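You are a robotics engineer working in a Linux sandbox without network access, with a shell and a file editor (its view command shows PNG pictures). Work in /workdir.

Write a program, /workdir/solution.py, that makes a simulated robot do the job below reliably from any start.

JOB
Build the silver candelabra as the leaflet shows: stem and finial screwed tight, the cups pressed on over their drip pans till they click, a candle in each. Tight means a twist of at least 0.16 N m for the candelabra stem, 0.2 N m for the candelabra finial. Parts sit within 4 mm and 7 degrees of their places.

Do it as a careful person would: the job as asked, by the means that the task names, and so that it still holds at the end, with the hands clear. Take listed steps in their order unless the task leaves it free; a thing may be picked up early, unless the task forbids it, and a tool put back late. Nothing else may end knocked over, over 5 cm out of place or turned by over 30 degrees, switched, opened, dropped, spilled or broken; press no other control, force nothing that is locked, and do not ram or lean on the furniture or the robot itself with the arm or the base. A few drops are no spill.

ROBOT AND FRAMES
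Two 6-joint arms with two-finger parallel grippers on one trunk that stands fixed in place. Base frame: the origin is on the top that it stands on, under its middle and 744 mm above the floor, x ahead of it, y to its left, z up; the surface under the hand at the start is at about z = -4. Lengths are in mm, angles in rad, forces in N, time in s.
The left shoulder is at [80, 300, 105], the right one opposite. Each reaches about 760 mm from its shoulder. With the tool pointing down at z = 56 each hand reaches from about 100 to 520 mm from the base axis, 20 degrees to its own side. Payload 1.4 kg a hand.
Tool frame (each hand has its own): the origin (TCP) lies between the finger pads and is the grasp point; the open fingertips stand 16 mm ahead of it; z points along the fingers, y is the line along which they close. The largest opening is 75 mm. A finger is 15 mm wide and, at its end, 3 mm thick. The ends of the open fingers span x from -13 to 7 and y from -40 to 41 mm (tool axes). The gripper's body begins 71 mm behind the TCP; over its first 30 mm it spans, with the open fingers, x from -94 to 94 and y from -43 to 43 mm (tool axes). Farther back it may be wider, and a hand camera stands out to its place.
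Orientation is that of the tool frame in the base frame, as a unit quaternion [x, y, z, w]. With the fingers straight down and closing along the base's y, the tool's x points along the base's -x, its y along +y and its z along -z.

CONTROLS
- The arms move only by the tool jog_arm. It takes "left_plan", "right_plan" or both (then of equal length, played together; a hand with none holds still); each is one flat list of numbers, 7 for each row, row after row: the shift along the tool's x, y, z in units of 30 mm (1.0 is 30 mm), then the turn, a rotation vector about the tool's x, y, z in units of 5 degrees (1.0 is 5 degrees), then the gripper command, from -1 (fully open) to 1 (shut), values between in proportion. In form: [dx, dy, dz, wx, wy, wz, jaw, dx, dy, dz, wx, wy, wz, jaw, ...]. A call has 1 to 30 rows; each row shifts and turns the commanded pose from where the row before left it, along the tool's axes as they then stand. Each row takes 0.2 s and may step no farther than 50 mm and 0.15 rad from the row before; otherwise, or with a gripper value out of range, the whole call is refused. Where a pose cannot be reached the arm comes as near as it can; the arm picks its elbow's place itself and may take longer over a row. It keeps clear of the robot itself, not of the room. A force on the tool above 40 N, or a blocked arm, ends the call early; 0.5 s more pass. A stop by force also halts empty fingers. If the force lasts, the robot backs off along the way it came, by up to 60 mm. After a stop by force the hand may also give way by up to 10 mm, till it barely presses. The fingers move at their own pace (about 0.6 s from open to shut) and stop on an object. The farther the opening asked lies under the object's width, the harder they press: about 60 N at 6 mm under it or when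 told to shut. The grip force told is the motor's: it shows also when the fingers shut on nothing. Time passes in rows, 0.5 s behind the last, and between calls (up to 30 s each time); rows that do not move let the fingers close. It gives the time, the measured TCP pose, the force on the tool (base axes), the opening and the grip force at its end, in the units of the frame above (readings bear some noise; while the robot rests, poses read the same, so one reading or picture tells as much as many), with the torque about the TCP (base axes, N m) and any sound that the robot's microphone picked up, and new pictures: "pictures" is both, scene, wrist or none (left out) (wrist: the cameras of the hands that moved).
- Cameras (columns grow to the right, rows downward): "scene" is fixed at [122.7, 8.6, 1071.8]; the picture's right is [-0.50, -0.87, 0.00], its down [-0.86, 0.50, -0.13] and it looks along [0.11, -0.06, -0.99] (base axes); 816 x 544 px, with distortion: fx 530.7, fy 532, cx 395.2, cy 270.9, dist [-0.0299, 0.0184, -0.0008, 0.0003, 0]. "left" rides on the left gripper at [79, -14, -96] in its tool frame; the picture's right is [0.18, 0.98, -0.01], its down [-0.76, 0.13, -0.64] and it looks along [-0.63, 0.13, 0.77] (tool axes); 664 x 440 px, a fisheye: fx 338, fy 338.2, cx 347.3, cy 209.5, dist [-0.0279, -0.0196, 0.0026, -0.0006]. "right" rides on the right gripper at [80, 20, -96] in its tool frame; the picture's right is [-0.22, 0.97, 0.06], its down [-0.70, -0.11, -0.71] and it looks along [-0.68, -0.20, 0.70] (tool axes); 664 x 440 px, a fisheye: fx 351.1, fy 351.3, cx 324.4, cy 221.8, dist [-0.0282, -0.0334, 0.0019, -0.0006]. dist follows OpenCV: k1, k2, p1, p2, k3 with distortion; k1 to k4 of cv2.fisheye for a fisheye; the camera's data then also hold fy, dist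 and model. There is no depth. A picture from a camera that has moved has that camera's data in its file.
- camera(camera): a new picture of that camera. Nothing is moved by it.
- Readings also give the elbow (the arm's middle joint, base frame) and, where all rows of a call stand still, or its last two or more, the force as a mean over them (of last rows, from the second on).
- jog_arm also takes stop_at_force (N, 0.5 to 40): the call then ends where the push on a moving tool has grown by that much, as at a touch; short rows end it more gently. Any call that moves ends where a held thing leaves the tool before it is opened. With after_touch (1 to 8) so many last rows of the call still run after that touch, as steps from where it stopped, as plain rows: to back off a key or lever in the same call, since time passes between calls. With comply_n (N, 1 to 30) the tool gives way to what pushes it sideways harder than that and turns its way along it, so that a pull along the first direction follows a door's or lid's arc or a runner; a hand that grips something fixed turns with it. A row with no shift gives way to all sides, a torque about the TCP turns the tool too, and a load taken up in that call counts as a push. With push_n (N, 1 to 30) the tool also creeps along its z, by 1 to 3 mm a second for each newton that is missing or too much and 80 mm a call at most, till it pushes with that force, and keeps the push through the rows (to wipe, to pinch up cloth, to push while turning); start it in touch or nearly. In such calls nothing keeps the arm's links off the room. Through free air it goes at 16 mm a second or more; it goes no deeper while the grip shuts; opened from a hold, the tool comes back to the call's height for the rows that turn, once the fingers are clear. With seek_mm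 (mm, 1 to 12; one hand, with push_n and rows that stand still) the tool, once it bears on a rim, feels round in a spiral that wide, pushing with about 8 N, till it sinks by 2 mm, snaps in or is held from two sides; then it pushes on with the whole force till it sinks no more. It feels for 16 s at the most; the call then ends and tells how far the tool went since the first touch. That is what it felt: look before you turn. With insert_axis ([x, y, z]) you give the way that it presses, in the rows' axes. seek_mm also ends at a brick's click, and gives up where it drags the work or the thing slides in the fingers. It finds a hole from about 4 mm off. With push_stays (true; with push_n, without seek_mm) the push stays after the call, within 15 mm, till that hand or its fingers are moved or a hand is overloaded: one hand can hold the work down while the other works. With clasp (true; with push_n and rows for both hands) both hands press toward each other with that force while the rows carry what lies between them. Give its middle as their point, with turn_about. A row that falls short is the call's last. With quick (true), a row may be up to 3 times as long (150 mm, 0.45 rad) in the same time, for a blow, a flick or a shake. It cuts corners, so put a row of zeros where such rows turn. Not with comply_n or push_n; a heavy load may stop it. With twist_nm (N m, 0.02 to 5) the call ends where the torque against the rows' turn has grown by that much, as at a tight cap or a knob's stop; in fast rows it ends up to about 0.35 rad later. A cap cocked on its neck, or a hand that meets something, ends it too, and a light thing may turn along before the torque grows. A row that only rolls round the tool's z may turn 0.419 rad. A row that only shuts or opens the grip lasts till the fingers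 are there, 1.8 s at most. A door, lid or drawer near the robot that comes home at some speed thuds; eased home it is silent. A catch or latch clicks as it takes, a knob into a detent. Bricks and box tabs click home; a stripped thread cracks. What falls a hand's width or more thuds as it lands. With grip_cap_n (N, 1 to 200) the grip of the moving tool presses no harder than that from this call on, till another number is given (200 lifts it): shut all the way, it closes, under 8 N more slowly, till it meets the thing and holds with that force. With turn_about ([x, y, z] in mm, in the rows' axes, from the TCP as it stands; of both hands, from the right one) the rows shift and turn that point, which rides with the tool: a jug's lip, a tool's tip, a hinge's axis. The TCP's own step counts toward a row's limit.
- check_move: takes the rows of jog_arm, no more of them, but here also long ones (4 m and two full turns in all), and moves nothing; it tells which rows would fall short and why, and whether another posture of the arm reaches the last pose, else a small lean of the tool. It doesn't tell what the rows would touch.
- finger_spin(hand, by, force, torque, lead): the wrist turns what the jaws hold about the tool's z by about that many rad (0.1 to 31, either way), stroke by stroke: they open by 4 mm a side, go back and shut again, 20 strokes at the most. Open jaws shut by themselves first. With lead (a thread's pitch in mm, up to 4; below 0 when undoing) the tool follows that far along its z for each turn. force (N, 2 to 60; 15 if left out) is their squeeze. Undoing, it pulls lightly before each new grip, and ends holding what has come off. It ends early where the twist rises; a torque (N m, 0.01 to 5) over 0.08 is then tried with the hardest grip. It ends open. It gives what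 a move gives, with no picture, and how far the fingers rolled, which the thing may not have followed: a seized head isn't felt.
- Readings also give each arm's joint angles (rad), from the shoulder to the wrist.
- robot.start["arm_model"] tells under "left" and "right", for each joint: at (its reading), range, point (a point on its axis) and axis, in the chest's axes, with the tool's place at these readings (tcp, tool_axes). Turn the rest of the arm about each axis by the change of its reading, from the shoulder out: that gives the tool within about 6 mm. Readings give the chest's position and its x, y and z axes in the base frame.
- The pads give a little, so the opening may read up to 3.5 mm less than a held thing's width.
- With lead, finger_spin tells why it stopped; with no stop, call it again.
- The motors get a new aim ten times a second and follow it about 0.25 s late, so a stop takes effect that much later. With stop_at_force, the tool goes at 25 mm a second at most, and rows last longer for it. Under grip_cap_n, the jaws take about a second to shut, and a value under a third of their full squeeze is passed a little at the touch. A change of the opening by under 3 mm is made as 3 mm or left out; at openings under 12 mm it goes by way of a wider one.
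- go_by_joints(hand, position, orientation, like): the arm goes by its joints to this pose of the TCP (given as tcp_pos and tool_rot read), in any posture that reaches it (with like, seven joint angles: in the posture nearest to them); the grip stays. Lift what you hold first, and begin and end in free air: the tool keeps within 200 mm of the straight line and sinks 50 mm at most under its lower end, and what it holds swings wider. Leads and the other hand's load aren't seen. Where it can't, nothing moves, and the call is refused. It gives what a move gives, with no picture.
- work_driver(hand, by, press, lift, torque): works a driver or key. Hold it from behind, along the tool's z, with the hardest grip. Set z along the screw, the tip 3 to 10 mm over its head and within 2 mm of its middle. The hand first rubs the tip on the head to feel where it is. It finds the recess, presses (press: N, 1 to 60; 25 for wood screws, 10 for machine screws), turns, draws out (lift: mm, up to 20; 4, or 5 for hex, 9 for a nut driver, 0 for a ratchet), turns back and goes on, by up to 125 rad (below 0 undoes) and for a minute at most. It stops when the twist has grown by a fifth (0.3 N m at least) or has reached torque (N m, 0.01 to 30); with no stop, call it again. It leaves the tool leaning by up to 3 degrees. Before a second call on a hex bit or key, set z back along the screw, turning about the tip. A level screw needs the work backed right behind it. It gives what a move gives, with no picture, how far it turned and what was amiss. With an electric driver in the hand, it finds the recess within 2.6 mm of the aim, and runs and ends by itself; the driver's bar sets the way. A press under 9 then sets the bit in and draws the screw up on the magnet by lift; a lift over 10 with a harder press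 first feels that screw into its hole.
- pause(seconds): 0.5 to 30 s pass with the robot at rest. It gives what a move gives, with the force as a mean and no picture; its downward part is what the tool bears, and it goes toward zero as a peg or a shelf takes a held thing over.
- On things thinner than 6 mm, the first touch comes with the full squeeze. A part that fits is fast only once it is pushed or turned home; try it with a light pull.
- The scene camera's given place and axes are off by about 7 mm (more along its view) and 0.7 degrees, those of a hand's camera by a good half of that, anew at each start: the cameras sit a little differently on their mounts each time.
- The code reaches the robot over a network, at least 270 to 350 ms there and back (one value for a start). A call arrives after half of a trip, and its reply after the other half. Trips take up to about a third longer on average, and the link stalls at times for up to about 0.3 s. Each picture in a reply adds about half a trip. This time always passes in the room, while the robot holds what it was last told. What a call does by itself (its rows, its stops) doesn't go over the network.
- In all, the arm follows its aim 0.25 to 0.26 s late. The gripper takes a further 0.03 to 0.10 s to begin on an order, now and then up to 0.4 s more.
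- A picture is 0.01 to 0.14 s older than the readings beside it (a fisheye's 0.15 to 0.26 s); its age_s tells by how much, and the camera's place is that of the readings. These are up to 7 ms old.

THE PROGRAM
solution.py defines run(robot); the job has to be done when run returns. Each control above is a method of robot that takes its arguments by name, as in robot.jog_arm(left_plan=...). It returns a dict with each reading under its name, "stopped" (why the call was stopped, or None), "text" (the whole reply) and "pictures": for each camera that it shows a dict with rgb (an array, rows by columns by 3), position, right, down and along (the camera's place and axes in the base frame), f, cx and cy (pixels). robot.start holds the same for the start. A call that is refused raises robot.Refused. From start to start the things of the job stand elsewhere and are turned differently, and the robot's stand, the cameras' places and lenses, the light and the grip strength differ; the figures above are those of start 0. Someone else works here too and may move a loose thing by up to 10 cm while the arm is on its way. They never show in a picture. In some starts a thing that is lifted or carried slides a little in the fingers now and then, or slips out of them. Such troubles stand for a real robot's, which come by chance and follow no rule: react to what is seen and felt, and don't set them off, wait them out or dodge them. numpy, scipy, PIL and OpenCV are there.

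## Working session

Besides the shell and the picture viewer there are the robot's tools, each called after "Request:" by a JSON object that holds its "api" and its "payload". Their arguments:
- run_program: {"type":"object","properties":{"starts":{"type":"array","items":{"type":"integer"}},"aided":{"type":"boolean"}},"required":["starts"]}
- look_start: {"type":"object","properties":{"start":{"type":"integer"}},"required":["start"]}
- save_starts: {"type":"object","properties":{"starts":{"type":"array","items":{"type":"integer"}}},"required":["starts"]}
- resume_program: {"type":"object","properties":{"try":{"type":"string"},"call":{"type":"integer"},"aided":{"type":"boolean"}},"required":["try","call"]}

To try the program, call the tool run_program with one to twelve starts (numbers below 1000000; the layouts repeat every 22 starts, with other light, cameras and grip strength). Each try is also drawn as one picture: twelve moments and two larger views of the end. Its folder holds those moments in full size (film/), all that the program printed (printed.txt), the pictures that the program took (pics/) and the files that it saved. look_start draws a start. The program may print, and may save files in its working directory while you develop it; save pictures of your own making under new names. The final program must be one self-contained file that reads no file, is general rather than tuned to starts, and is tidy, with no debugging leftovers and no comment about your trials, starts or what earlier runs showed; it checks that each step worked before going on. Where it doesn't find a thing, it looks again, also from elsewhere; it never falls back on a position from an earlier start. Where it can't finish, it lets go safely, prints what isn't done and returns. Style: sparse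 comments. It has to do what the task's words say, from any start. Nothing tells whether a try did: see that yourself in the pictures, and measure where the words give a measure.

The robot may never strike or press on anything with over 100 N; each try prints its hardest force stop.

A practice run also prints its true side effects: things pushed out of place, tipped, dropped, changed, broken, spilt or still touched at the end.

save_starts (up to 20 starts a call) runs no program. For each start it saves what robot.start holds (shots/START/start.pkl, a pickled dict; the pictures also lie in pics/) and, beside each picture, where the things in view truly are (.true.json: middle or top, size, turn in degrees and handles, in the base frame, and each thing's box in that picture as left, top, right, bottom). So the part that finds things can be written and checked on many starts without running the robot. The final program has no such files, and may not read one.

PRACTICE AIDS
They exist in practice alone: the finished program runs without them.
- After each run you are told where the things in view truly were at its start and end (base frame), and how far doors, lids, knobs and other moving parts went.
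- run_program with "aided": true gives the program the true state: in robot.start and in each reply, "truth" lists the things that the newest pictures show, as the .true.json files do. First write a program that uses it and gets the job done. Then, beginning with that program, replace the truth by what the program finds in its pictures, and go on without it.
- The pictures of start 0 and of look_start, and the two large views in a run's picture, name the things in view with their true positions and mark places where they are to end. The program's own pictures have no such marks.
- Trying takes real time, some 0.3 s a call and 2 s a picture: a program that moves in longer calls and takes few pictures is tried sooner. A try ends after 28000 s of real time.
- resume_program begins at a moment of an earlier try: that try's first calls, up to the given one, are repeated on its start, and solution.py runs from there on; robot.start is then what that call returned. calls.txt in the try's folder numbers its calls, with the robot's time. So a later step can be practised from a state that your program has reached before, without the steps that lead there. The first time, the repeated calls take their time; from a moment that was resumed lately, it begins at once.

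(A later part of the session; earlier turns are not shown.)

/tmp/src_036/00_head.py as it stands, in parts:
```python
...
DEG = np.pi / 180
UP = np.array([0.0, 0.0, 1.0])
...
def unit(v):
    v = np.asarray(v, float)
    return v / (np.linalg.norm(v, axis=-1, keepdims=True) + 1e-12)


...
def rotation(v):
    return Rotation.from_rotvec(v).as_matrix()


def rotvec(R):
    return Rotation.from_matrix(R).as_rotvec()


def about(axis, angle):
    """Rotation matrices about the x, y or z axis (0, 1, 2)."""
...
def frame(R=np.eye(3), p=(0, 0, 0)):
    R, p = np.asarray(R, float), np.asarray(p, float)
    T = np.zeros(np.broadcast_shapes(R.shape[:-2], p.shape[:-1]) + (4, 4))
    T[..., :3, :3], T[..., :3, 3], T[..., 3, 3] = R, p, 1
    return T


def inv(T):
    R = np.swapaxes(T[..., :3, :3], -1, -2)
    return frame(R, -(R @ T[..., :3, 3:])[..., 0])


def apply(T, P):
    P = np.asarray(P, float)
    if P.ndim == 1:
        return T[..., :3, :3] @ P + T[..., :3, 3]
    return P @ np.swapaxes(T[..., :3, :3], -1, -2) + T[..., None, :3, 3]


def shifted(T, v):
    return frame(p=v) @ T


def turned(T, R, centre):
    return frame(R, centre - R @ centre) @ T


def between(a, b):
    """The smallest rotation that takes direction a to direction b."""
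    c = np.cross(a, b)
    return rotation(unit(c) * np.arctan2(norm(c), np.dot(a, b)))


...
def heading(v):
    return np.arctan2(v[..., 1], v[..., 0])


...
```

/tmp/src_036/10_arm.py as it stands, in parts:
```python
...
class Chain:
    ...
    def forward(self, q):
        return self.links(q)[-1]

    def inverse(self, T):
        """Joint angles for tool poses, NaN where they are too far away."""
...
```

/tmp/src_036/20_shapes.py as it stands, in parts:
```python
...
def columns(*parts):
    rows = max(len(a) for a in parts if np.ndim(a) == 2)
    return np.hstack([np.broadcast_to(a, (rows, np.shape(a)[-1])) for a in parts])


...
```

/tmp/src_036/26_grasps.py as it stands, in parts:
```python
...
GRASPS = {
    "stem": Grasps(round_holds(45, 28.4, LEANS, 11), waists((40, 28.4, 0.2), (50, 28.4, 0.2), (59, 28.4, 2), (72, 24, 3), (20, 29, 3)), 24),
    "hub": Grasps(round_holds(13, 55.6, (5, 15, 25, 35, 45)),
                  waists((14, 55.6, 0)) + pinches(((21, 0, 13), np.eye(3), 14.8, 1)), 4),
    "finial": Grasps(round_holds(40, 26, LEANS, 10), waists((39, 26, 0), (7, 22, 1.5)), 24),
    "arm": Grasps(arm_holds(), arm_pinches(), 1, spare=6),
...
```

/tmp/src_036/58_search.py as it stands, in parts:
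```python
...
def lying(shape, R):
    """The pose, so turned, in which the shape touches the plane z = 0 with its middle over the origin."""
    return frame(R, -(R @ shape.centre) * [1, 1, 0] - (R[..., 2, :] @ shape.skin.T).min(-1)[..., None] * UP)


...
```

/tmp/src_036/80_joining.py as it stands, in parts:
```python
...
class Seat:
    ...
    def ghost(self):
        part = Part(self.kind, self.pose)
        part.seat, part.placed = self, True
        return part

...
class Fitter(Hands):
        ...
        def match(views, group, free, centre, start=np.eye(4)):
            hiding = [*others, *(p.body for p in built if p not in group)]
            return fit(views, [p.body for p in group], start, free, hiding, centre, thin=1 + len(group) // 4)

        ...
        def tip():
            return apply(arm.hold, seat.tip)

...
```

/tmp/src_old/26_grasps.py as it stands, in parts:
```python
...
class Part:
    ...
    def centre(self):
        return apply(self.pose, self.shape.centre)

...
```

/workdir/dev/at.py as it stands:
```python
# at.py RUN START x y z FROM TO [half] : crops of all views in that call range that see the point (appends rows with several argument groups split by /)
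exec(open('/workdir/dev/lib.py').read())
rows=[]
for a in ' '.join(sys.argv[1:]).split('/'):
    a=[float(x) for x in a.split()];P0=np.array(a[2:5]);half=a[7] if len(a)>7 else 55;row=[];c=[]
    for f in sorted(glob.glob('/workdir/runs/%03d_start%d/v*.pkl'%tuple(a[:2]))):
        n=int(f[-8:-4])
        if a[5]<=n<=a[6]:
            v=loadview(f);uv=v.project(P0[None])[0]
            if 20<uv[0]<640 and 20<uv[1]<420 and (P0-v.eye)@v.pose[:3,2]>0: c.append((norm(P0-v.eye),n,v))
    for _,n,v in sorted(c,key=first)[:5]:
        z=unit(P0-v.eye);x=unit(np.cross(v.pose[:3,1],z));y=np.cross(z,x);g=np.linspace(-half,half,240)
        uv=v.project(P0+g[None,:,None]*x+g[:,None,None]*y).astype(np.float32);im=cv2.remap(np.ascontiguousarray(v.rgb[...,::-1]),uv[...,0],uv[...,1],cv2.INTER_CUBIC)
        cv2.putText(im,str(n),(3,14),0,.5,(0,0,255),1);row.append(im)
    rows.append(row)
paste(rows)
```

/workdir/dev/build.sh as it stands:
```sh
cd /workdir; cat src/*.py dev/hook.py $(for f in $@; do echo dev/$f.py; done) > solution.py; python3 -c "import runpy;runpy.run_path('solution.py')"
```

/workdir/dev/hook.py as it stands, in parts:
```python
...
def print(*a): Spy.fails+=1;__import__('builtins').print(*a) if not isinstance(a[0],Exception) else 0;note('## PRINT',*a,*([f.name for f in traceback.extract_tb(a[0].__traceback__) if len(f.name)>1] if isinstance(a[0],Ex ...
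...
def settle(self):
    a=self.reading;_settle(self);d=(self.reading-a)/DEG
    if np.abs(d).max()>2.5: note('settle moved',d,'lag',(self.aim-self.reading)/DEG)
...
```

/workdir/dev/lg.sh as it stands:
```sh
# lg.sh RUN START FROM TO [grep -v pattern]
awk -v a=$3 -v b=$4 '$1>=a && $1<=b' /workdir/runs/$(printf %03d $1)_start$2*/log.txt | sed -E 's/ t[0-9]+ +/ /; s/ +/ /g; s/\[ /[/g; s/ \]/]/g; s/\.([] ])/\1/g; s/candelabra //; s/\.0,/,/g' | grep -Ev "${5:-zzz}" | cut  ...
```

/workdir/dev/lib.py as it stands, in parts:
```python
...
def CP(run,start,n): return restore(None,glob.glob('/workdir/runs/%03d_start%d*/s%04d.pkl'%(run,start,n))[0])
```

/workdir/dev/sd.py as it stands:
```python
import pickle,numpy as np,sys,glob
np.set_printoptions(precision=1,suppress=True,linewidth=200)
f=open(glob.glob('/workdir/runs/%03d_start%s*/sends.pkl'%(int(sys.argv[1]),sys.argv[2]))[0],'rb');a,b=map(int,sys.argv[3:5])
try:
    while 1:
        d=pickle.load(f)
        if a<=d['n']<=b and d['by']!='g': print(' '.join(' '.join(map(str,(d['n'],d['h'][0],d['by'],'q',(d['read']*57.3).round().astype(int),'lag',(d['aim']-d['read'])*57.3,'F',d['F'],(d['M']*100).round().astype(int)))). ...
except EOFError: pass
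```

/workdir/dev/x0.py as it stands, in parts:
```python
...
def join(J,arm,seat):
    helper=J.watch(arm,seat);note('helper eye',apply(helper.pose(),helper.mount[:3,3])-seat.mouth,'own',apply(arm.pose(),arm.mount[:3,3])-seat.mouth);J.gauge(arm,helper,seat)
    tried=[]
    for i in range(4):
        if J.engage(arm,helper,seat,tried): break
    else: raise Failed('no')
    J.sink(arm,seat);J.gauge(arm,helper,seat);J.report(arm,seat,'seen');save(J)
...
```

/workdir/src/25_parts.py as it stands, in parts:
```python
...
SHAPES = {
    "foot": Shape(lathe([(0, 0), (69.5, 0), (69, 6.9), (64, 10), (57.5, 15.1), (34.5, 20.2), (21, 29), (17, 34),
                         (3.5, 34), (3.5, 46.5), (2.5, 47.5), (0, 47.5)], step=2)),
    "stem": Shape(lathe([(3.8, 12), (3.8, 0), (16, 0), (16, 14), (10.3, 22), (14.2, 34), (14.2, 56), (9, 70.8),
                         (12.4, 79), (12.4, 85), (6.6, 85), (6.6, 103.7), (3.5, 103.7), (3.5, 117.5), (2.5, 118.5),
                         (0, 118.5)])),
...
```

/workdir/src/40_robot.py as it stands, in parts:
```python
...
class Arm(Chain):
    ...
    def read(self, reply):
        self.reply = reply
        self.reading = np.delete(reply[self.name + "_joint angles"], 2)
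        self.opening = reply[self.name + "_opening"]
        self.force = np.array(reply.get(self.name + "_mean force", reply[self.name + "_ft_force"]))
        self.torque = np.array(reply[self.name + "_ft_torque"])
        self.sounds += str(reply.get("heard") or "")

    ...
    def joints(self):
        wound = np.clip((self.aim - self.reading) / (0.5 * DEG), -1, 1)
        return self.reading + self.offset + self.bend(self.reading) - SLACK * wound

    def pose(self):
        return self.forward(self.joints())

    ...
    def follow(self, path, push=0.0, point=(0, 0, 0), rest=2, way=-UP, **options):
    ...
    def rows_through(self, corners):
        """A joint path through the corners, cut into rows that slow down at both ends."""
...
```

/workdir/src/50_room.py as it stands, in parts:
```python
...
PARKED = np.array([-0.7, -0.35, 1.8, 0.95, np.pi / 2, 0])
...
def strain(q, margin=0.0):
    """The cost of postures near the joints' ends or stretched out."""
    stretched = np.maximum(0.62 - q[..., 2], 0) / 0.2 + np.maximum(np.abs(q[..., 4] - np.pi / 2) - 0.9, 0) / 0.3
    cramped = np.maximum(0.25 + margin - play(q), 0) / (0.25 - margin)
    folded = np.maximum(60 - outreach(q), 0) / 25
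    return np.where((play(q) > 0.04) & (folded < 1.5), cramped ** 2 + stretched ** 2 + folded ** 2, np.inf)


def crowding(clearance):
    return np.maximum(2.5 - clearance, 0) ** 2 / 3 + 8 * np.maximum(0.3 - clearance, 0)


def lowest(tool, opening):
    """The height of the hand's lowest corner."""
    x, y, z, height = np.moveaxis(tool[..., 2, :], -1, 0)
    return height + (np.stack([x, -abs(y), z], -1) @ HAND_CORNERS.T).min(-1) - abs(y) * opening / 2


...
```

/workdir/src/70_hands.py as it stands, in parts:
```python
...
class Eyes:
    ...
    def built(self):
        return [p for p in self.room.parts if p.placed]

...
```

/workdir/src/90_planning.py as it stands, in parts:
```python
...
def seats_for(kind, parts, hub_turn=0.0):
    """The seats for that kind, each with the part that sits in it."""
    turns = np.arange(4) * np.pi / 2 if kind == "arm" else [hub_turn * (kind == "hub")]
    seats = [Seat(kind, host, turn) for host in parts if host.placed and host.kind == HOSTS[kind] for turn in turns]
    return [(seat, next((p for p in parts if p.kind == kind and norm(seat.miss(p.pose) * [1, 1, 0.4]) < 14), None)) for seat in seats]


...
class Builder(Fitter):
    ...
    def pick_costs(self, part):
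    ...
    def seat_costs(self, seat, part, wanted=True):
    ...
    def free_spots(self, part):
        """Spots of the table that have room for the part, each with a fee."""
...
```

View /tmp/m.png

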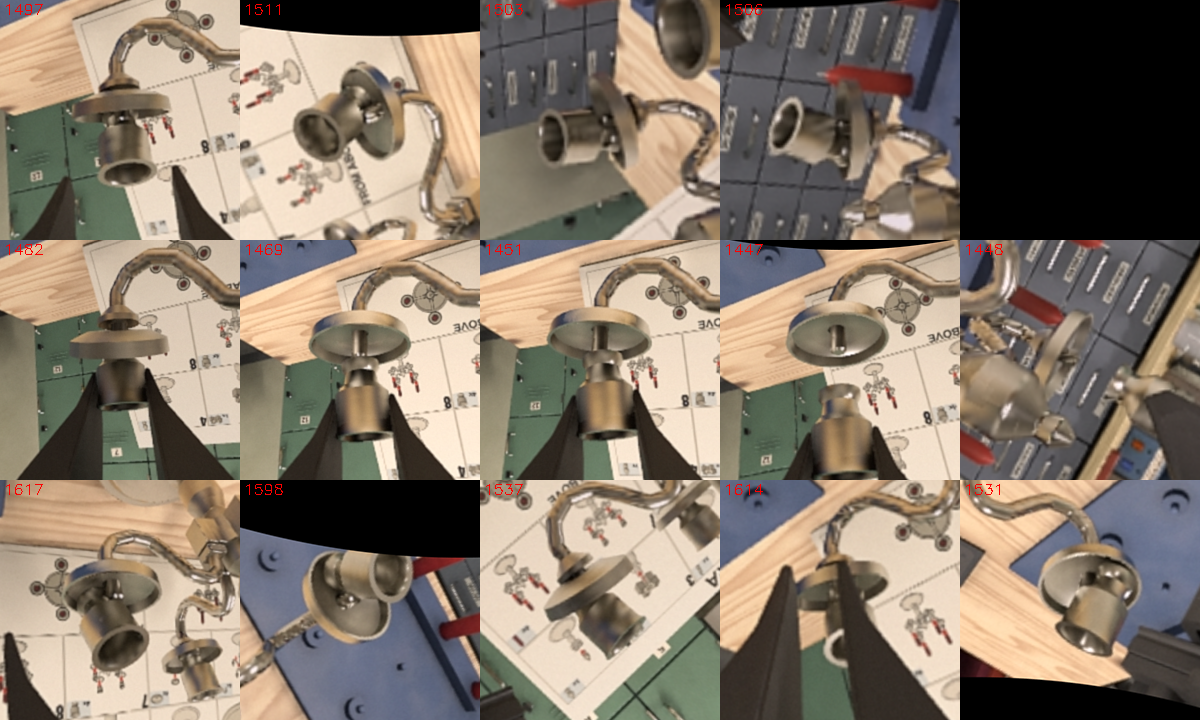

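```bash
cd /workdir; cat > dev/cu.py <<'EOF'
# cu.py KIND RUN...: per insertion attempt: landing, upright, last sink, seen, last press
import re,glob,sys
kind=sys.argv[1]
for r in sys.argv[2:]:
  for f in sorted(glob.glob(f'/workdir/runs/{r}_start*/log.txt')):
    on=False;cur={}
    def out():
        if cur: print(f.split('start')[1][:-8],*['%s%s'%(k[:2],v) for k,v in cur.items() if k not in('start','slid')]);cur.clear()
    for l in open(f):
        if '# carry' in l: out();on=('carry '+kind) in l and ' seat ' in l
        if not on: continue
        m=re.match(r'(\d+) t\d+\s+(start|landed|slid|upright|sink|seen|press) ?(\d*) \[([^]]*)\]',l)
        if m:
            if m[2]=='start': out();cur['@']=m[1]
            cur[m[2]]=(m[3] if m[2]=='press' else '')+'['+','.join('%.0f'%float(x) for x in m[4].split())+']'
        if '# seated' in l or 'PRINT' in l: cur['=']='ok' if 'seated' in l else 'FAIL';out();on=False
EOF
python3 dev/cu.py cup 035 037
```

```text
66 @995 la[-1,-1,13] up[2,2,1] si[2,1,0] se[-0,2,2] pr16[1,3,-8] =ok
66 @1034 la[-2,1,13] up[2,2,1] si[2,2,0] se[-0,0,2] pr16[5,0,-11] =ok
66 @1075 la[-0,1,12] up[1,1,1] si[1,2,0] se[1,1,2] pr16[0,4,-5] =ok
66 @1134 la[0,1,12] up[1,-0,2] si[3,-0,2] se[1,0,2] pr16[1,-2,-7] =ok
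69 @1015 la[-2,-0,13] up[2,-2,1] si[2,-1,2] se[1,-0,2] pr16[2,-2,-5] =ok
69 @1053 la[-3,-0,13] up[2,-0,2] si[2,-0,2] se[1,1,2] pr16[2,-0,-6] =ok
69 @1109 la[-1,1,13] up[3,0,2] si[3,1,1] se[1,-2,4] pr16[2,-7,-6] =ok
69 @1299 la[-1,-1,12] up[1,0,2] si[2,-0,1] se[-0,0,2] pr16[4,3,-12] =ok
73 @1010 la[-0,1,13] up[2,-0,1] si[3,-1,0] se[2,0,2] pr16[1,3,-6] =ok
73 =FAIL
73 @1264 la[-4,1,14] up[3,0,3] si[3,-0,1] se[1,-1,2] pr16[10,0,-8] =ok
73 @1335 la[-0,-2,14] up[-0,0,1] si[-0,1,1] se[0,-0,2] pr16[-0,-1,-5] =ok
73 =FAIL
78 @1065 la[-2,-0,13] up[3,2,2] si[4,2,1] se[0,-0,2] pr16[-0,1,-7] =ok
78 @1156 la[-2,-1,13] up[0,-0,3] si[1,0,1] se[1,-1,2] pr16[5,-2,-5] =ok
78 =FAIL
82 @1148 la[2,-3,12] up[-1,1,2] si[-0,0,1] se[1,-1,2] pr16[2,-0,-11] =ok
82 @1187 la[4,-1,12] up[0,-3,1] si[2,-2,2] se[0,-1,2] pr16[4,-2,-6] =ok
82 @1258 la[1,-2,8] up[2,-1,1] si[2,-1,1] se[1,-1,2] pr16[4,-3,-8] =ok
82 @1323 la[-1,1,13] up[1,-0,3] si[1,0,3] se[-0,-0,2] pr16[-0,-1,-5] =ok
85 @967 la[-4,0,13] up[0,-1,1] si[1,1,1] se[2,-1,3] pr16[8,-4,-4] =ok
85 @1030 la[-3,-2,13] up[3,1,1] si[2,-1,0] se[1,-0,2] pr16[2,5,-8] =ok
85 @1095 la[-0,-2,13] up[1,1,1] si[2,0,0] se[1,1,2] pr16[0,-0,-5] =ok
85 @1150 la[-1,-2,13] up[0,-5,3] si[1,-3,0] se[0,-1,2] pr16[2,-3,-5] =ok
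115 @1170 la[-3,-1,13] up[2,-0,1] si[1,-0,2] se[0,1,2] pr16[-1,-1,-5] =ok
115 @1223 la[1,-1,11] up[-0,1,2] si[0,1,2] se[0,-3,2] pr16[-2,-1,-8] =ok
115 @1278 la[-2,-3,8] up[0,-3,2] si[1,-1,1] se[-0,-1,2] pr16[-3,-2,-6] =ok
115 @1332 la[-3,-0,13] up[1,1,2] si[2,1,1] se[2,-0,2] pr16[4,3,-6] =ok
116 @788 la[3,-2,12] up[-2,-1,2] si[-1,-1,2] se[1,-1,3] pr20[-0,-5,-12] =ok
116 @828 la[3,-0,12] up[-2,4,3] si[1,0,-0] se[2,1,2] pr16[0,2,-8] =ok
116 @885 la[0,-1,9] up[2,-2,2] si[1,-2,1] se[1,0,2] pr16[4,-2,-5] =ok
116 @941 la[-2,-1,14] up[1,4,6] si[1,3,2] se[0,1,2] pr20[3,6,-8] =ok
117 @799 la[1,0,10] up[2,-0,1] si[2,0,2] se[1,1,2] pr16[1,-3,-4] =ok
117 @853 la[-1,1,12] up[2,-0,2] si[2,-0,-1] se[-0,-0,2] pr16[6,1,-9] =ok
117 @924 la[1,-2,10] up[2,-1,0] si[2,0,1] se[0,1,3] pr16[1,-1,-4] =ok
119 @1266 la[-4,-0,12] up[0,0,1] si[0,-0,0] se[0,0,3] pr16[-1,-1,-5] =ok
119 @1301 la[-2,-0,14] up[3,4,2] si[2,2,1] se[1,0,3] pr16[3,5,-8] =ok
119 @1369 la[1,-4,3] up[4,-2,0] si[3,-0,-2] se[4,-4,1] pr16[10,-6,-11] =ok
119 @1457 la[-2,3,17] up[-1,5,16]
119 @1473 la[1,2,11] up[2,-1,7] si[3,5,3] se[4,7,4] pr28[10,-1,-11] =FAIL
120 @873 la[2,2,12] up[-2,3,2] si[-1,1,1] se[-1,0,2] pr16[-3,-2,-10] =ok
120 @912 la[-1,-0,13] up[2,-0,1] si[2,0,1] se[1,-1,2] pr16[0,-2,-13] =ok
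120 @969 la[-1,-2,11] up[0,-2,3] si[0,-2,0] se[1,-1,2] pr16[4,-2,-4] =ok
120 @1021 la[-2,2,14] up[2,4,2] si[2,3,1] se[0,0,2] pr16[2,4,-6] =ok
```

```bash
cd /workdir; sh dev/lg.sh 37 115 683 925 "match|inspect|  *T |so far" | head -64; echo; sh dev/lg.sh 37 119 735 990 "match|inspect|so far|look_into" | head -64
```

```text
683 check_seat lr arm 0.30 [0.1 -0.6 -0.6] [0.4 -0.3 -0.9]
683 # seated arm [-0.8 0 0] 2.2 False
683 # carry arm [160 211 20] l 3671 3.5 0.5 table [524 35 39] lean 116
688 take_hold l arm 0.29 [-1.5 1.3 -2.3] [0.7 -0.2 -4.4]
694 hold l arm 0.33 [-6.4 0.7 4.2] [-9 8.4 -5.1]
694 picked 9.0
698 hold l arm 0.33 [0.5 -0.3 0.7] [-1.3 -1.5 0.7]
704 put_down l arm 0.19 [-2.8 6.5 -1.2] [1.7 -1 1.2]
716 peek [476.1 32 15.9] [707, 713, 716]
716 search arm[683 326]1.4 | arm[478 30]1.4 arm[664 308]1.3
716 # carry arm [683 326 40] l 781 0.2 0.0 table [524 31 21] lean 131
721 take_hold l arm 0.06 [4.2 1.1 -0.1] [-0.2 0.3 3.7]
721 ## PRINT the arm is gone build install carry pick take_hold
721 # recover
730 peek [682.9 326.4 15.9] [724, 727, 730]
730 search |
736 peek [691 253 15.9] [733, 736]
736 search |
743 peek [639 467 15.9] [739, 743]
743 search |
838 search arm[477 29]1.6 |
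838 # carry arm [477 29 11] r 150 0.4 0.2 table [214 -295 8] lean 78
841 take_hold r arm 0.23 [-0.4 1.7 -1] [-0.1 0.8 -0.5]
847 hold r arm 0.34 [-1.4 0.7 -1.7] [-1.1 -0.3 2.1]
847 picked 7.4
850 hold r arm 0.28 [0.2 -0.2 0.3] [-0.9 -2 -0.1]
856 put_down r arm 0.18 [-0.5 5 -0.5] [3 -0.6 -1.9]
870 peek [185.1 -322.2 15.9] [862, 865, 870]
870 search arm[185 -328]1.4 |
870 # carry arm [185 -328 9] r 138 0.4 0.1 table [214 -295 8] lean 90
873 take_hold r arm 0.25 [-0.2 0.5 -1.5] [1.2 2.8 -2.2]
879 hold r arm 0.30 [-3.2 -1.2 6.9] [1.8 -7.6 1.8]
879 picked 7.8
882 hold r arm 0.29 [-0.2 0.1 0.5] [0.7 -0.1 0.2]
888 put_down r arm 0.22 [0.2 4.7 -1.1] [-0.5 -1 0.1]
888 # carry arm [193 -328 10] r 150 0.2 inf table [528 22 23] lean 78
891 take_hold r arm 0.22 [1.2 -0.2 -1] [0.2 0.5 1]
897 hold r arm 0.33 [-1.8 0.5 0.1] [-0.3 -2.4 1.7]
897 picked 7.4
901 hold r arm 0.28 [0.5 0.1 -0.5] [-0.3 -0.6 0]
907 put_down r arm 0.18 [-7.6 -0.8 -1.2] [0.9 -1.2 4.7]
921 peek [92.8 -105.9 15.9] [910, 916, 921]
921 search arm[102 -105]1.4 | arm[20 -245]0.7
921 # carry arm [102 -105 9] r 197 2.7 22.0 seat [255 -90 141] lean 60
924 take_hold r arm 0.26 [-1.5 -0 -1.8] [-1.1 0.3 1.4]

735 peek [266.8 -155.7 14.7] [726, 729, 735]
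735 search arm[256 -193]1.4 |
735 # carry arm [256 -193 7] r 107 0.4 0.7 seat [330 -360 141] lean 71
740 take_hold r arm 0.25 [-1.6 -0.5 -2.1] [-1.8 1 0.3]
746 hold r arm 0.43 [0.1 -0.5 -1.7] [-2.7 17.3 -3.7]
746 picked 8.8
746 T arm [262, -197, 53.0] yaw 154.0 tilt 93 d [14.2 1.1 -3.7]
746 insert
746 ## PRINT the arm sits badly in the fingers build install carry insert check_hold
746 # recover
751 hold r arm 0.37 [0.4 0.4 -0.5] [1.6 0.1 0.4]
757 put_down r arm 0.25 [5 -2.6 -1.3] [-1.4 0.7 -0.6]
769 peek [345.2 -342 114.1] [763, 766, 769]
769 refit lll host5 0.29 [-0.1 -0.9 -0.1] [0 0 -0.1]
769 # carry arm [457 -222 10] r 154 0.6 0.2 table [200 -235 7] lean 67
774 take_hold r arm 0.26 [-4.9 1.2 0.7] [-1.6 2.3 0.5]
779 hold r arm 0.31 [-2.6 -0.9 5.7] [2.4 1.3 -0.1]
779 picked 7.4
779 T arm [454, -215, 42.0] yaw -64.0 tilt 82 d [10.8 4.2 -1.6]
782 hold r arm 0.37 [0.9 1.1 -2.2] [-0.7 -1.6 1.4]
788 put_down r arm 0.31 [-0.9 0.8 -0.4] [-1.1 -1.1 0.3]
788 # carry arm [171 -271 8] l 114 2.4 10.3 table [449 -207 98] lean 74
794 take_hold l arm 0.31 [-0.4 -1.7 0.2] [-0.6 0.4 -2.1]
800 hold l arm 0.37 [-2.1 0.5 -2.3] [-1.9 -3.3 1.2]
800 picked 7.6
800 T arm [186, -250, 38.0] yaw -113.0 tilt 86 d [15.4 0.3 -5.5]
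803 hold l arm 0.42 [0.3 -0.1 -0.4] [-0.3 -0.9 0.2]
810 !! {'heard': 'thud, thud'}
823 peek [462.2 -215.6 14.7] [815, 818, 823]
823 search |
831 peek [503 -229 14.7] [828, 831]
831 search |
837 peek [377 -473 14.7] [834, 837]
837 search |
936 search arm[578 347]1.6 |
936 # carry arm [578 347 10] l 2147 3.6 1.3 table [234 -236 28] lean 73
939 take_hold l arm 0.37 [0.3 -3.1 1.1] [-1.7 1.8 -1.6]
945 hold l arm 0.40 [-0.4 -0.7 8.8] [10.9 6.9 5.3]
945 picked 7.2
945 T arm [584, 327, 34.0] yaw -97.0 tilt 89 d [15.8 0.8 -3]
948 hold l arm 0.34 [-0.1 -0.1 -0.7] [-0.8 -0.9 0.3]
956 put_down l arm 0.38 [1.6 0.1 0.1] [-0.2 1.5 0.2]
956 # carry arm [323 -88 18] l 4865 2.3 2.4 table [210 -195 20] lean 45
959 take_hold l arm 0.35 [-0.4 -2.1 0.1] [-0.2 -1 -1.2]
965 hold l arm 0.52 [1.2 0.1 -0.5] [1.8 -1 -1]
965 picked 6.7
965 T arm [335, -67, 50.0] yaw -170.0 tilt 83 d [15.2 -3.1 -3.2]
968 hold l arm 0.35 [0.9 0 -0.4] [-1.4 -0.9 -1.2]
986 peek [239.2 -213.4 14.7] [977, 983, 986]
986 search arm[248 -198]1.4 | arm[132 87]1.0 arm[132 88]0.9
986 # carry arm [248 -198 7] r 107 0.6 0.7 seat [330 -361 141] lean 71
989 take_hold r arm 0.27 [-1.4 -1 -0.9] [0.4 1.8 1.9]
```

```bash
cd /workdir; export OMP_NUM_THREADS=1; cat src/26_grasps.py | cut -c1-200; grep -n "def why1" -A14 dev/wl.py | cut -c1-240; grep -n "def CP" -A8 dev/lib.py | cut -c1-200
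```

```text
WEIGHT = {"foot": 20, "stem": 3.6, "hub": 1.3, "finial": 1.6, "arm": 0.8, "pan": 0.4, "cup": 0.7, "candle": 0.25}
BALANCE = {"stem": (0, 0, 45), "finial": (0, 0, 31), "arm": (42, 0, 10)}


class Part:
    seat, fast, merit, examined, moves, presses = None, False, 0.0, False, 0, 0

    def __init__(self, kind, pose, shape=None):
        self.kind, self.shape, self.weight = kind, shape or SHAPES[kind], WEIGHT.get(kind)
        self.pose, self.balance = pose, np.array(BALANCE.get(kind, self.shape.centre), float)
        self.placed = kind == "foot"

    @property
    def pose(self):
        return self.body[1]

    @pose.setter
    def pose(self, pose):
        self.body, self.centre, skin = (self.shape, pose), apply(pose, self.shape.centre), apply(pose, self.shape.sparse)
        self.top, self.breadth = skin[:, 2].max() + 3, norm((skin - self.centre)[:, :2]).max() + 3


# ---------------------------------------------------------------- ways to take hold

def across(lean, sink=None):
    """The tool gripping a rod that runs up the z axis, leaning so many degrees from straight above.

    The fingertips pass the rod's middle by sink mm."""
    R = about(1, lean * DEG) @ FLIP
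    if sink is None:
        return frame(R) @ frame(p=(1, 0, -7))
    corner = R @ np.array([[7.5, 0, 16], [-6, 0, 16]]).T
    side = np.sign(lean)
    return frame(R, (-side * (sink + (side * corner[0]).min()), 0, -(R @ [0, 0, 16 - sink])[2]))


class Grasps:
    """Tool poses in the part's frame, by kind of hold and by the part's symmetry.

    Makeshift holds serve only to get a part out of a tight spot."""

    def __init__(self, holds, makeshift, turns, force=200, spare=9):
        poses, self.width, self.cost = (np.array(a) for a in zip(*holds, *makeshift))
        self.poses = frame(about(2, np.arange(turns) * 2 * np.pi / turns)) @ poses[:, None]
        self.proper, self.force = np.arange(len(poses)) < len(holds), force
        self.opening = np.minimum(self.width + 2 * np.where(self.proper, spare, 5), 75)


def round_holds(height, width, leans, sink=None):
    return [(shifted(across(s * lean, sink if lean > 48 else None), height * UP), width, (lean / 60) ** 2)
            for lean in leans for s in (-1, 1)]


def pinches(*spots, sinks=(3.5, 7)):
    """Holds by the fingertips from all round. A spot is a middle, the turn of the closing line, a width and a cost."""
    return [(frame(R @ about(1, spin * DEG), middle) @ frame(p=(0, 0, sink - 16)), width, cost + 3 / sink)
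            for middle, R, width, cost in spots for spin in range(0, 360, 9) for sink in sinks]


def waists(*spots, **options):
    return pinches(*[(height * UP, np.eye(3), width, cost) for height, width, cost in spots], **options)


def arm_holds():
    holds = []
    for x, z, slope, cost in ((30, 9.9, -52, 0), (37, 1.3, -51, 0.1), (49, -7, -17, 0.4), (62, -6.6, 22, 0.8), (71, -0.3, 56, 1.2)):
        station = frame(about(1, (90 - slope) * DEG), (x, 0, z))
        for roll, lean, sink in itertools.product((0, 45, 78, 90, 102, 135), (60, 75, 90, 105, 120), (3.5, 5.5)):
            for half, s in itertools.product((0, 180), (-1, 1)):
                pose = station @ frame(about(2, (roll + half) * DEG)) @ across(s * lean, sink)
                holds.append((pose, 7.2, cost + 0.4 * (5.5 - sink) + 0.3 * abs(lean - 90) / 30))
    return holds


def arm_pinches():
    stations = ((0, -11, 0), (14, 22.3, 100), (34, 5, 141), (49, -7, 107), (62, -6.6, 68), (ARM_SPAN, 9, 0), (ARM_SPAN, 33, 0))
    return pinches(*[((x, 0, z), about(1, slope * DEG) @ about(2, s * roll * DEG), 7.2, 1) for x, z, slope in stations
                     for roll in (10, 40, 65, 90, 115, 140, 170) for s in (-1, 1)], sinks=(3,))


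def pan_holds():
    return [(pose, width, cost + fee) for height, fee in ((8.5, 0), (12.5, 1.5))
            for pose, width, cost in round_holds(height, 52, (5, 12, 19, 26, 33, 40))]


def end_to_end(length):
    return [(frame(about(0, s * np.pi / 2), length / 2 * UP) @ frame(p=-7 * UP), length, 2) for s in (-1, 1)]


LEANS = (20, 30, 40, 53, 57, 61, 66, 72, 80, 90)
GRASPS = {
    "stem": Grasps(round_holds(45, 28.4, LEANS, 11), waists((40, 28.4, 0.2), (50, 28.4, 0.2), (59, 28.4, 2), (72, 24, 3), (20, 29, 3)), 24),
    "hub": Grasps(round_holds(13, 55.6, (5, 15, 25, 35, 45)),
                  waists((14, 55.6, 0)) + pinches(((21, 0, 13), np.eye(3), 14.8, 1)), 4),
    "finial": Grasps(round_holds(40, 26, LEANS, 10), waists((39, 26, 0), (7, 22, 1.5)), 24),
    "arm": Grasps(arm_holds(), arm_pinches(), 1, spare=6),
    "pan": Grasps(pan_holds(), waists((8.5, 52, 0)), 24, force=25, spare=7),
    "cup": Grasps(round_holds(29, 27, LEANS, 10), waists((26, 27, 0), sinks=(0.7, 3.5, 7)) + end_to_end(38), 24),
    "candle": Grasps(round_holds(62, 20, LEANS, 7), waists((30, 20, 0.3), (55, 20, 0), (76, 20, 0.3)), 24, force=15),
}
16:def why1(R,A,p,pose,lift,k,j):
17-    G=GRASPS[p.kind];T=pose@G.poses[k,j];o=[];T=shifted(T,wedge(T)*lies(pose)*(not G.proper[k]))
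18-    for U in (T,T@BACK,shifted(T,lift)):
19-        q=A.inverse(U)[None];fx,gap,tb=R.fixtures,R.gap,R.table;R.fixtures=[];R.gap=gap*0+999;R.table=-999;c={'self':R.clearance(A,q,G.opening[k],[])[0]};R.table=tb;c['table']=R.clearance(A,q,G.opening[k],[])[0]+1e-4
20-        for x in [x for x in R.parts if x is not p]+fx: c[x.kind]=min(c.get(x.kind,9),R.clearance(A,q,G.opening[k],[x])[0]+1e-3)
21-        if U is T: c['itself']=R.clearance(A,q,G.opening[k],[Part(p.kind,pose)])[0]+1e-3
22-        R.gap=gap;c['map']=R.clearance(A,q,G.opening[k],[])[0]+1e-3;R.fixtures=fx;w=min(c,key=c.get);o.append('%s %.1f s%.1f'%(w,c[w],strain(q)[0]))
23-    print('    ',A.name[0],k,'tilt%.0f roll%.0f'%(180-tilt(T)/DEG,np.arcsin(T[2,1])/DEG),o,A.inverse(T))
38:def CP(run,start,n): return restore(None,glob.glob('/workdir/runs/%03d_start%d*/s%04d.pkl'%(run,start,n))[0])
```

```bash
cd /workdir; export OMP_NUM_THREADS=1; python3 dev/at.py 37 115 683 326 30 704 731 70 / 37 119 455 -210 50 800 824 90; python3 dev/sd.py 37 119 803 811 | cut -c1-170
```

```text
804 l put_down q [ 65 65 76 -55 133 -102] lag [ 0.4 1. -1.5 -1.5 0.5 0.6] F [-1.6 4.6 0.9] [10 2 -2]
805 l put_down q [ 65 66 76 -55 133 -101] lag [ 0.5 2. -1.1 -0.5 0.5 0.4] F [-1.6 4.2 2. ] [3 4 1]
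806 l let_go q [ 65 66 76 -55 133 -101] lag [ 0.1 0.1 0. -0.1 -0.1 -0.1] F [-0.9 0.9 0.4] [-1 -1 -2]
807 l let_go q [ 65 66 76 -55 133 -101] lag [ 0.1 0.1 0. -0.1 -0.1 -0.1] F [ 0.2 0.2 -0.3] [ 1 -1 -3]
808 l let_go q [ 69 60 88 -62 137 -101] lag [ 1. -1. 1.1 -1.3 0.4 0.1] F [ 2.5 -4. -1.9] [ 7 5 -2]
809 l put_down q [ 72 56 98 -67 141 -101] lag [ 1.1 -1. 1.2 -1.7 0.4 0.4] F [ 2.5 -3.2 -1.7] [ 5 3 -5]
810 l move q [-40 -21 103 51 89 -3] lag [-0.6 -0.8 0.9 1.4 -0.8 0.7] F [1.6 0.7 1.9] [ 8 -2 -3]
```

View /tmp/m.png

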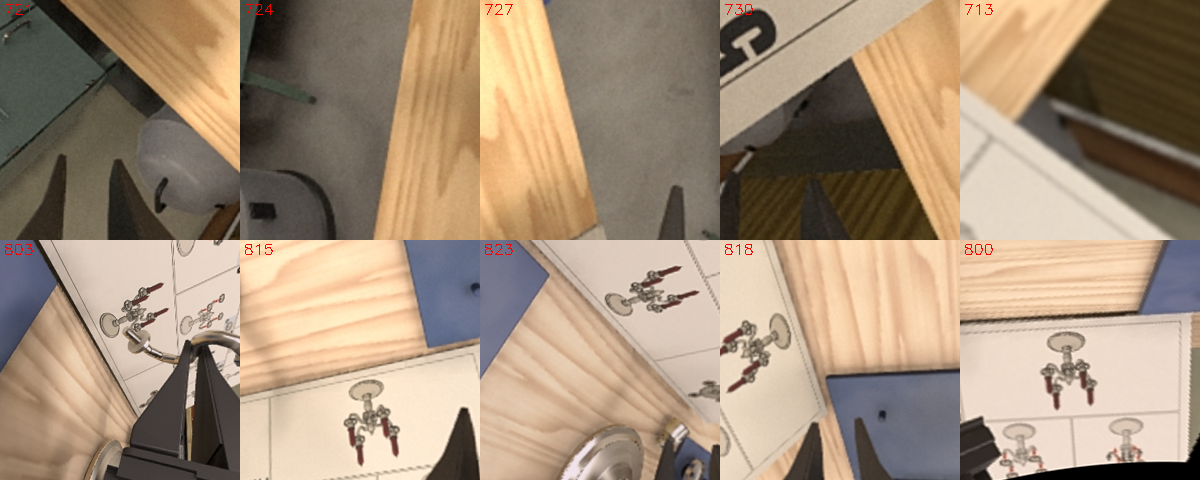

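```bash
cd /workdir; export OMP_NUM_THREADS=1; cat > /tmp/p.py <<'EOF'
exec(open('/workdir/dev/lib.py').read());exec(open('/workdir/dev/wl.py').read())
np.set_printoptions(precision=2,suppress=True)
print(Chain('left').forward(np.array([65,66,76,-55,133,-101])*DEG))
for s,n in ((119,788),(115,683),(115,888)):
    B=CP(37,s,n)[0];R=B.room;G=GRASPS['arm']
    print('==',s,n,'foot',B.built()[0].centre,[ (p.kind,p.centre.round(),p.moves) for p in R.parts if p.kind=='arm'])
    for seat,sit in seats_for('arm',R.parts,B.hub_turn):
        if sit is None:
            c=B.seat_costs(seat,seat.ghost());print('seat',seat.pose[:3,3].round(),heading(seat.pose[:3,0])/DEG)
            for a in (0,1):
                print('  ','lr'[a],[(int(k),round(float(c[a,k]),1),'zy%.1f'%G.poses[k,0,1,2]) for k in np.argsort(c[a])[:5]], 'otherface',[(int(k),round(float(c[a,k]),1),'zy%.1f'%G.poses[k,0,1,2]) for k in np.argsort(c[a]+99*(G.poses[:,0,1,2]*G.poses[c[a].argmin(),0,1,2]>0))[:2]])
    for p in R.parts:
        if p.kind=='arm' and not p.placed: print('  loose',p.centre.round(),'face',p.pose[2,1].round(2))
EOF
python3 /tmp/p.py
```

```text
[[   0.36   -0.09    0.93  455.47]
 [   0.92   -0.13   -0.37 -204.97]
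 [   0.16    0.99    0.04   73.34]
 [   0.      0.      0.      1.  ]]
== 119 788 foot [ 333.39 -340.83   23.41] [('arm', array([323., -88.,  18.]), 0), ('arm', array([ 393., -350.,  149.]), 0), ('arm', array([ 171., -271.,    8.]), 1), ('arm', array([135.,  99.,   8.]), 2)]
seat [ 336. -321.  141.] 80.94182683482859
   l [(845, 1.2, 'zy-0.9'), (645, 1.3, 'zy-0.8'), (605, 1.4, 'zy-0.9'), (841, 1.5, 'zy-0.9'), (601, 1.6, 'zy-0.9')] otherface [(966, 44.4, 'zy0.0'), (962, 55.7, 'zy0.0')]
   r [(229, 0.2, 'zy-0.7'), (189, 0.4, 'zy-0.9'), (237, 0.4, 'zy-0.6'), (429, 0.4, 'zy-0.9'), (185, 0.7, 'zy-0.9')] otherface [(229, 0.2, 'zy-0.7'), (189, 0.4, 'zy-0.9')]
seat [ 313. -338.  141.] 170.94131579662078
   l [(103, 0.1, 'zy1.0'), (343, 0.2, 'zy1.0'), (351, 0.3, 'zy0.9'), (111, 0.3, 'zy0.9'), (615, 0.5, 'zy1.0')] otherface [(103, 0.1, 'zy1.0'), (343, 0.2, 'zy1.0')]
   r [(31, 0.1, 'zy-0.0'), (27, 0.7, 'zy-0.0'), (39, 1.1, 'zy-0.0'), (279, 1.2, 'zy-0.0'), (23, 1.6, 'zy-0.0')] otherface [(31, 0.1, 'zy-0.0'), (27, 0.7, 'zy-0.0')]
seat [ 330. -361.  141.] -99.05817316517141
   l [(635, 160.4, 'zy0.9'), (675, 320.6, 'zy0.8'), (679, 385.8, 'zy0.8'), (5112, inf, 'zy-0.2'), (5113, inf, 'zy-0.2')] otherface [(635, 160.4, 'zy0.9'), (675, 320.6, 'zy0.8')]
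   r [(71, 0.2, 'zy0.7'), (111, 0.4, 'zy0.9'), (79, 0.4, 'zy0.6'), (351, 0.4, 'zy0.9'), (107, 0.7, 'zy0.9')] otherface [(71, 0.2, 'zy0.7'), (111, 0.4, 'zy0.9')]
  loose [323. -88.  18.] face 0.99
  loose [ 171. -271.    8.] face 0.99
  loose [135.  99.   8.] face -0.99
== 115 683 foot [ 272.74 -101.87   24.06] [('arm', array([160., 211.,  20.]), 0), ('arm', array([ 321., -138.,  150.]), 0), ('arm', array([308., -53., 150.]), 0), ('arm', array([ 235., -151.,  149.]), 1)]
seat [255. -90. 141.] 143.49187085486616
   l [(31, 0.1, 'zy-0.0'), (71, 0.2, 'zy0.7'), (79, 0.4, 'zy0.6'), (27, 0.7, 'zy-0.0'), (67, 0.8, 'zy0.7')] otherface [(71, 0.2, 'zy0.7'), (79, 0.4, 'zy0.6')]
   r [(229, 0.2, 'zy-0.7'), (237, 0.4, 'zy-0.6'), (225, 0.8, 'zy-0.7'), (233, 0.8, 'zy-0.6'), (477, 0.9, 'zy-0.6')] otherface [(229, 0.2, 'zy-0.7'), (237, 0.4, 'zy-0.6')]
  loose [160. 211.  20.] face 0.99
== 115 888 foot [ 272.74 -101.87   24.06] [('arm', array([ 321., -138.,  150.]), 0), ('arm', array([308., -53., 150.]), 0), ('arm', array([ 235., -151.,  149.]), 1), ('arm', array([ 193., -328.,   10.]), 2)]
seat [255. -90. 141.] 143.49187085486616
   l [(31, 0.1, 'zy-0.0'), (71, 0.2, 'zy0.7'), (79, 0.4, 'zy0.6'), (27, 0.7, 'zy-0.0'), (67, 0.8, 'zy0.7')] otherface [(71, 0.2, 'zy0.7'), (79, 0.4, 'zy0.6')]
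   r [(229, 0.2, 'zy-0.7'), (237, 0.4, 'zy-0.6'), (225, 0.8, 'zy-0.7'), (233, 0.8, 'zy-0.6'), (477, 0.9, 'zy-0.6')] otherface [(229, 0.2, 'zy-0.7'), (237, 0.4, 'zy-0.6')]
  loose [ 193. -328.   10.] face 0.99
```

```bash
cd /workdir
export OMP_NUM_THREADS=1; cat > /tmp/p.py <<'EOF'
exec(open('/workdir/dev/lib.py').read());exec(open('/workdir/dev/wl.py').read())
np.set_printoptions(precision=2,suppress=True)
G=GRASPS['arm'];shape=SHAPES['arm']
for face in (np.array([0,-1.,0]),):
    level=lying(shape,between(face,UP));skin=apply(level,shape.sparse);ideal=np.full(len(G.cost),np.inf);arg=[None]*len(ideal)
    for (angle,fee),drop,turn in itertools.product(((56,0),(64,.3),(71,1)),(0,8,16),range(0,360,15)):
        R=rotation(angle*DEG*about(2,turn*DEG)[0]);corner=skin[np.argmin(skin@R[2])];tip=shifted(turned(level,R,corner),(drop-corner[2])*UP)
        tools,f=tip@G.poses,fee+(drop+apply(tip,shape.centre)[2])/20
        c=(crowding(lowest(tools,G.opening[:,None])/6)+4*tools[...,2,1]**2+2*(1+tools[...,2,2])**3).min(1)+f
        for k in np.nonzero(c<ideal)[0]: arg[k]=(angle,drop,turn,round(float(tools[k,0,2,1]),2),round(float(tools[k,0,2,2]),2))
        ideal=np.minimum(ideal,c)
for s,n in ((119,769),(119,788)):
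    B=CP(37,s,n)[0];R=B.room
    for p in R.parts:
        if p.kind=='arm' and not p.placed and p.pose[2,1]>0:
            src=B.pick_costs(p).min(-1);print(n,p.centre.round(),p.pose[2,:3],'table',R.table)
            for a in (0,1):
                for k in np.argsort(src[a]+ideal)[:4]:
                    T=p.pose@G.poses[k,0];print('   ','lr'[a],k,'src %.1f ideal %.1f'%(src[a,k],ideal[k]),arg[k],'at',G.poses[k,0,:3,3]+12*G.poses[k,0,:3,2],'pick yz,zz',T[2,1:3])
    print([ (round(float(f),1),x.round()) for f,x in B.free_spots(p)])
EOF
python3 /tmp/p.py | cut -c1-260
```

```text
769 [323. -88.  18.] [0.02 0.99 0.16] table -0.2983801489641711
    l 4865 src 2.3 ideal 4.6 (71, 8, 15, -0.24, -0.42) at [75.    0.71 33.71] pick yz,zz [-0.02 -0.81]
    l 4864 src 4.1 ideal 3.0 (71, 0, 0, -0.0, -0.57) at [75.    0.59 33.81] pick yz,zz [-0.02 -0.71]
    l 4785 src 4.1 ideal 3.7 (71, 0, 15, -0.36, -0.51) at [75.3   0.64 33.71] pick yz,zz [ 0.4  -0.75]
    l 4944 src 4.8 ideal 3.2 (71, 0, 15, -0.08, -0.5) at [74.75  0.53 33.81] pick yz,zz [-0.44 -0.65]
    r 4894 src 3.9 ideal 4.0 (71, 0, 15, 0.36, -0.38) at [75.34  0.73 33.59] pick yz,zz [-0.4  -0.82]
    r 4893 src 4.0 ideal 5.3 (71, 0, 30, 0.57, -0.29) at [75.38  0.81 33.45] pick yz,zz [-0.4  -0.88]
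    r 1041 src 1.4 ideal 8.1 (71, 16, 75, -0.67, -0.19) at [71.78  3.63 -0.52] pick yz,zz [ 0.28 -0.89]
    r 1045 src 2.2 ideal 8.2 (71, 16, 75, -0.67, -0.19) at [70.88  1.68 -1.12] pick yz,zz [ 0.28 -0.89]
769 [ 457. -222.   10.] [0.   1.   0.07] table -0.2983801489641711
    l 1372 src 5.4 ideal 6.9 (71, 0, 300, -0.88, -0.19) at [ -0.4    0.86 -10.69] pick yz,zz [ 0.42 -0.88]
    l 1371 src 5.1 ideal 7.9 (64, 0, 285, -0.97, -0.01) at [ -0.42   0.9  -10.84] pick yz,zz [ 0.42 -0.9 ]
    l 4652 src 8.4 ideal 5.6 (71, 8, 315, -0.68, -0.49) at [74.27  0.61 33.31] pick yz,zz [ 0.76 -0.63]
    l 4651 src 8.1 ideal 6.2 (71, 8, 300, -0.78, -0.49) at [74.24  0.63 33.16] pick yz,zz [ 0.76 -0.64]
    r 4946 src 4.5 ideal 6.9 (71, 16, 15, -0.08, -0.21) at [74.66  0.73 33.59] pick yz,zz [-0.42 -0.77]
    r 354 src 1.1 ideal 11.0 (71, 16, 240, 0.98, 0.03) at [36.24  3.63  1.01] pick yz,zz [-0.25 -0.86]
    r 1845 src 8.9 ideal 3.2 (64, 0, 300, -0.53, -0.56) at [13.4   0.45 22.96] pick yz,zz [ 0.72 -0.5 ]
    r 1589 src 4.4 ideal 8.0 (64, 0, 285, 0.97, -0.01) at [ -0.42   0.9  -10.84] pick yz,zz [-0.42 -0.9 ]
[(5.2, array([  99., -105.,   -0.])), (4.6, array([131., 103.,  -0.])), (4.5, array([543., 153.,  -0.])), (4.5, array([ 261., -193.,   -0.])), (6.4, array([129.,  33.,  -0.])), (6.3, array([ 339., -193.,   -0.])), (7.0, array([121., -37.,  -0.])), (4.1, array(
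788 [323. -88.  18.] [0.02 0.99 0.16] table -0.2983801489641711
    l 4865 src 2.3 ideal 4.6 (71, 8, 15, -0.24, -0.42) at [75.    0.71 33.71] pick yz,zz [-0.02 -0.81]
    l 4864 src 4.1 ideal 3.0 (71, 0, 0, -0.0, -0.57) at [75.    0.59 33.81] pick yz,zz [-0.02 -0.71]
    l 4785 src 4.1 ideal 3.7 (71, 0, 15, -0.36, -0.51) at [75.3   0.64 33.71] pick yz,zz [ 0.4  -0.75]
    l 4944 src 4.8 ideal 3.2 (71, 0, 15, -0.08, -0.5) at [74.75  0.53 33.81] pick yz,zz [-0.44 -0.65]
    r 4894 src 3.9 ideal 4.0 (71, 0, 15, 0.36, -0.38) at [75.34  0.73 33.59] pick yz,zz [-0.4  -0.82]
    r 4893 src 4.0 ideal 5.3 (71, 0, 30, 0.57, -0.29) at [75.38  0.81 33.45] pick yz,zz [-0.4  -0.88]
    r 1041 src 1.4 ideal 8.1 (71, 16, 75, -0.67, -0.19) at [71.78  3.63 -0.52] pick yz,zz [ 0.28 -0.89]
    r 1045 src 2.2 ideal 8.2 (71, 16, 75, -0.67, -0.19) at [70.88  1.68 -1.12] pick yz,zz [ 0.28 -0.89]
788 [ 171. -271.    8.] [0.01 0.99 0.15] table -0.2983801489641711
    l 114 src 2.4 ideal 10.8 (71, 8, 240, 0.98, 0.04) at [29.24  3.63  9.62] pick yz,zz [-0.3  -0.88]
    l 354 src 3.0 ideal 11.0 (71, 16, 240, 0.98, 0.03) at [36.24  3.63  1.01] pick yz,zz [-0.31 -0.87]
    l 118 src 6.0 ideal 10.8 (71, 8, 240, 0.98, 0.04) at [30.18  1.68  9.09] pick yz,zz [-0.3  -0.88]
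    l 2085 src 13.2 ideal 3.9 (71, 0, 270, 0.29, -0.5) at [13.25  0.64 22.13] pick yz,zz [-0.55 -0.6 ]
    r 105 src 1.8 ideal 10.9 (71, 8, 240, -0.98, 0.09) at [29.61  1.87  9.76] pick yz,zz [ 0.3  -0.94]
    r 106 src 1.5 ideal 11.2 (71, 8, 240, 0.98, 0.09) at [29.54  2.25  9.71] pick yz,zz [-0.3  -0.94]
    r 114 src 2.2 ideal 10.8 (71, 8, 240, 0.98, 0.04) at [29.24  3.63  9.62] pick yz,zz [-0.3  -0.88]
    r 410 src 1.3 ideal 12.1 (71, 16, 60, -0.98, 0.08) at [37.39  1.87  1.45] pick yz,zz [ 0.1  -0.93]
[(5.2, array([  99., -105.,   -0.])), (4.6, array([131., 103.,  -0.])), (4.5, array([543., 153.,  -0.])), (4.6, array([ 265., -193.,   -0.])), (6.4, array([129.,  33.,  -0.])), (5.4, array([ 429., -219.,   -0.])), (7.0, array([121., -37.,  -0.])), (8.4, array(
```

```bash
cd /workdir; cat > dev/xs2.py <<'EOF'
def run(robot):
    B=Builder(robot);rng=np.random.default_rng(5);out=[]
    for a in B.arms: a.jaw=19;a.follow(a.rows_through(np.array([a.joints(),PARKED])));a.settle()
    a,o=B.arms
    for oq in ([0.95,-0.2,2.2,0.0,1.5,0.0],[0.9,-0.15,2.1,0.1,1.4,1.2]):
        o.jaw=13;o.follow(o.rows_through(np.array([o.joints(),oq])));o.settle();To=o.forward(o.reading)
        for n in range(220):
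            while True:
                Q=rng.uniform([0.7,-0.2,2.2,-0.6,0.9,-1.8],[1.1,-0.2,2.2,0.8,2.2,1.8],(50,6))
                T=frame(a.forward(Q)[:,:3,:3],apply(To,10*UP)+unit(rng.normal(size=(50,3)))*rng.uniform(10,60,(50,1)))@frame(p=-10*UP)
                Q=a.inverse(T);ok=(strain(Q)<1)&(strain(a.inverse(T@frame(p=-90*UP)))<2)
                if ok.any(): T=T[ok][0];break
            L=a.inverse(T@frame(p=np.r_[-90,np.linspace(-60,0,11)][:,None]*UP))
            P=np.vstack([np.linspace(a.aim,L[0],19),L[1:]])
            T=a.forward(P);st=inv(T[:-1])@T[1:]
            rows=columns(st[:,:3,3]/30,rotvec(st[:,:3,:3])/(5*DEG),[1-19/37.5]).round(9)
            try: r=robot.check_move(**{a.name+'_plan':rows.ravel().tolist()})
            except robot.Refused as e: continue
            out.append((P,r['text'],o.reading,o.aim))
    pickle.dump(out,open('self.pkl','wb'))
EOF
sh dev/build.sh xs2; export OMP_NUM_THREADS=1; python3 - <<'EOF'
exec(open('/workdir/dev/lib.py').read())
for q in ([0.95,-0.2,2.2,0.0,1.5,0.0],[0.9,-0.15,2.1,0.1,1.4,1.2]): T=Chain('right').forward(np.array(q));print(T[:3,3],T[:3,2])
EOF
```

```text
[291.9  44.5 176.5] [ 0.47  0.78 -0.42]
[272.19  77.88 210.46] [ 0.41  0.79 -0.45]
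```

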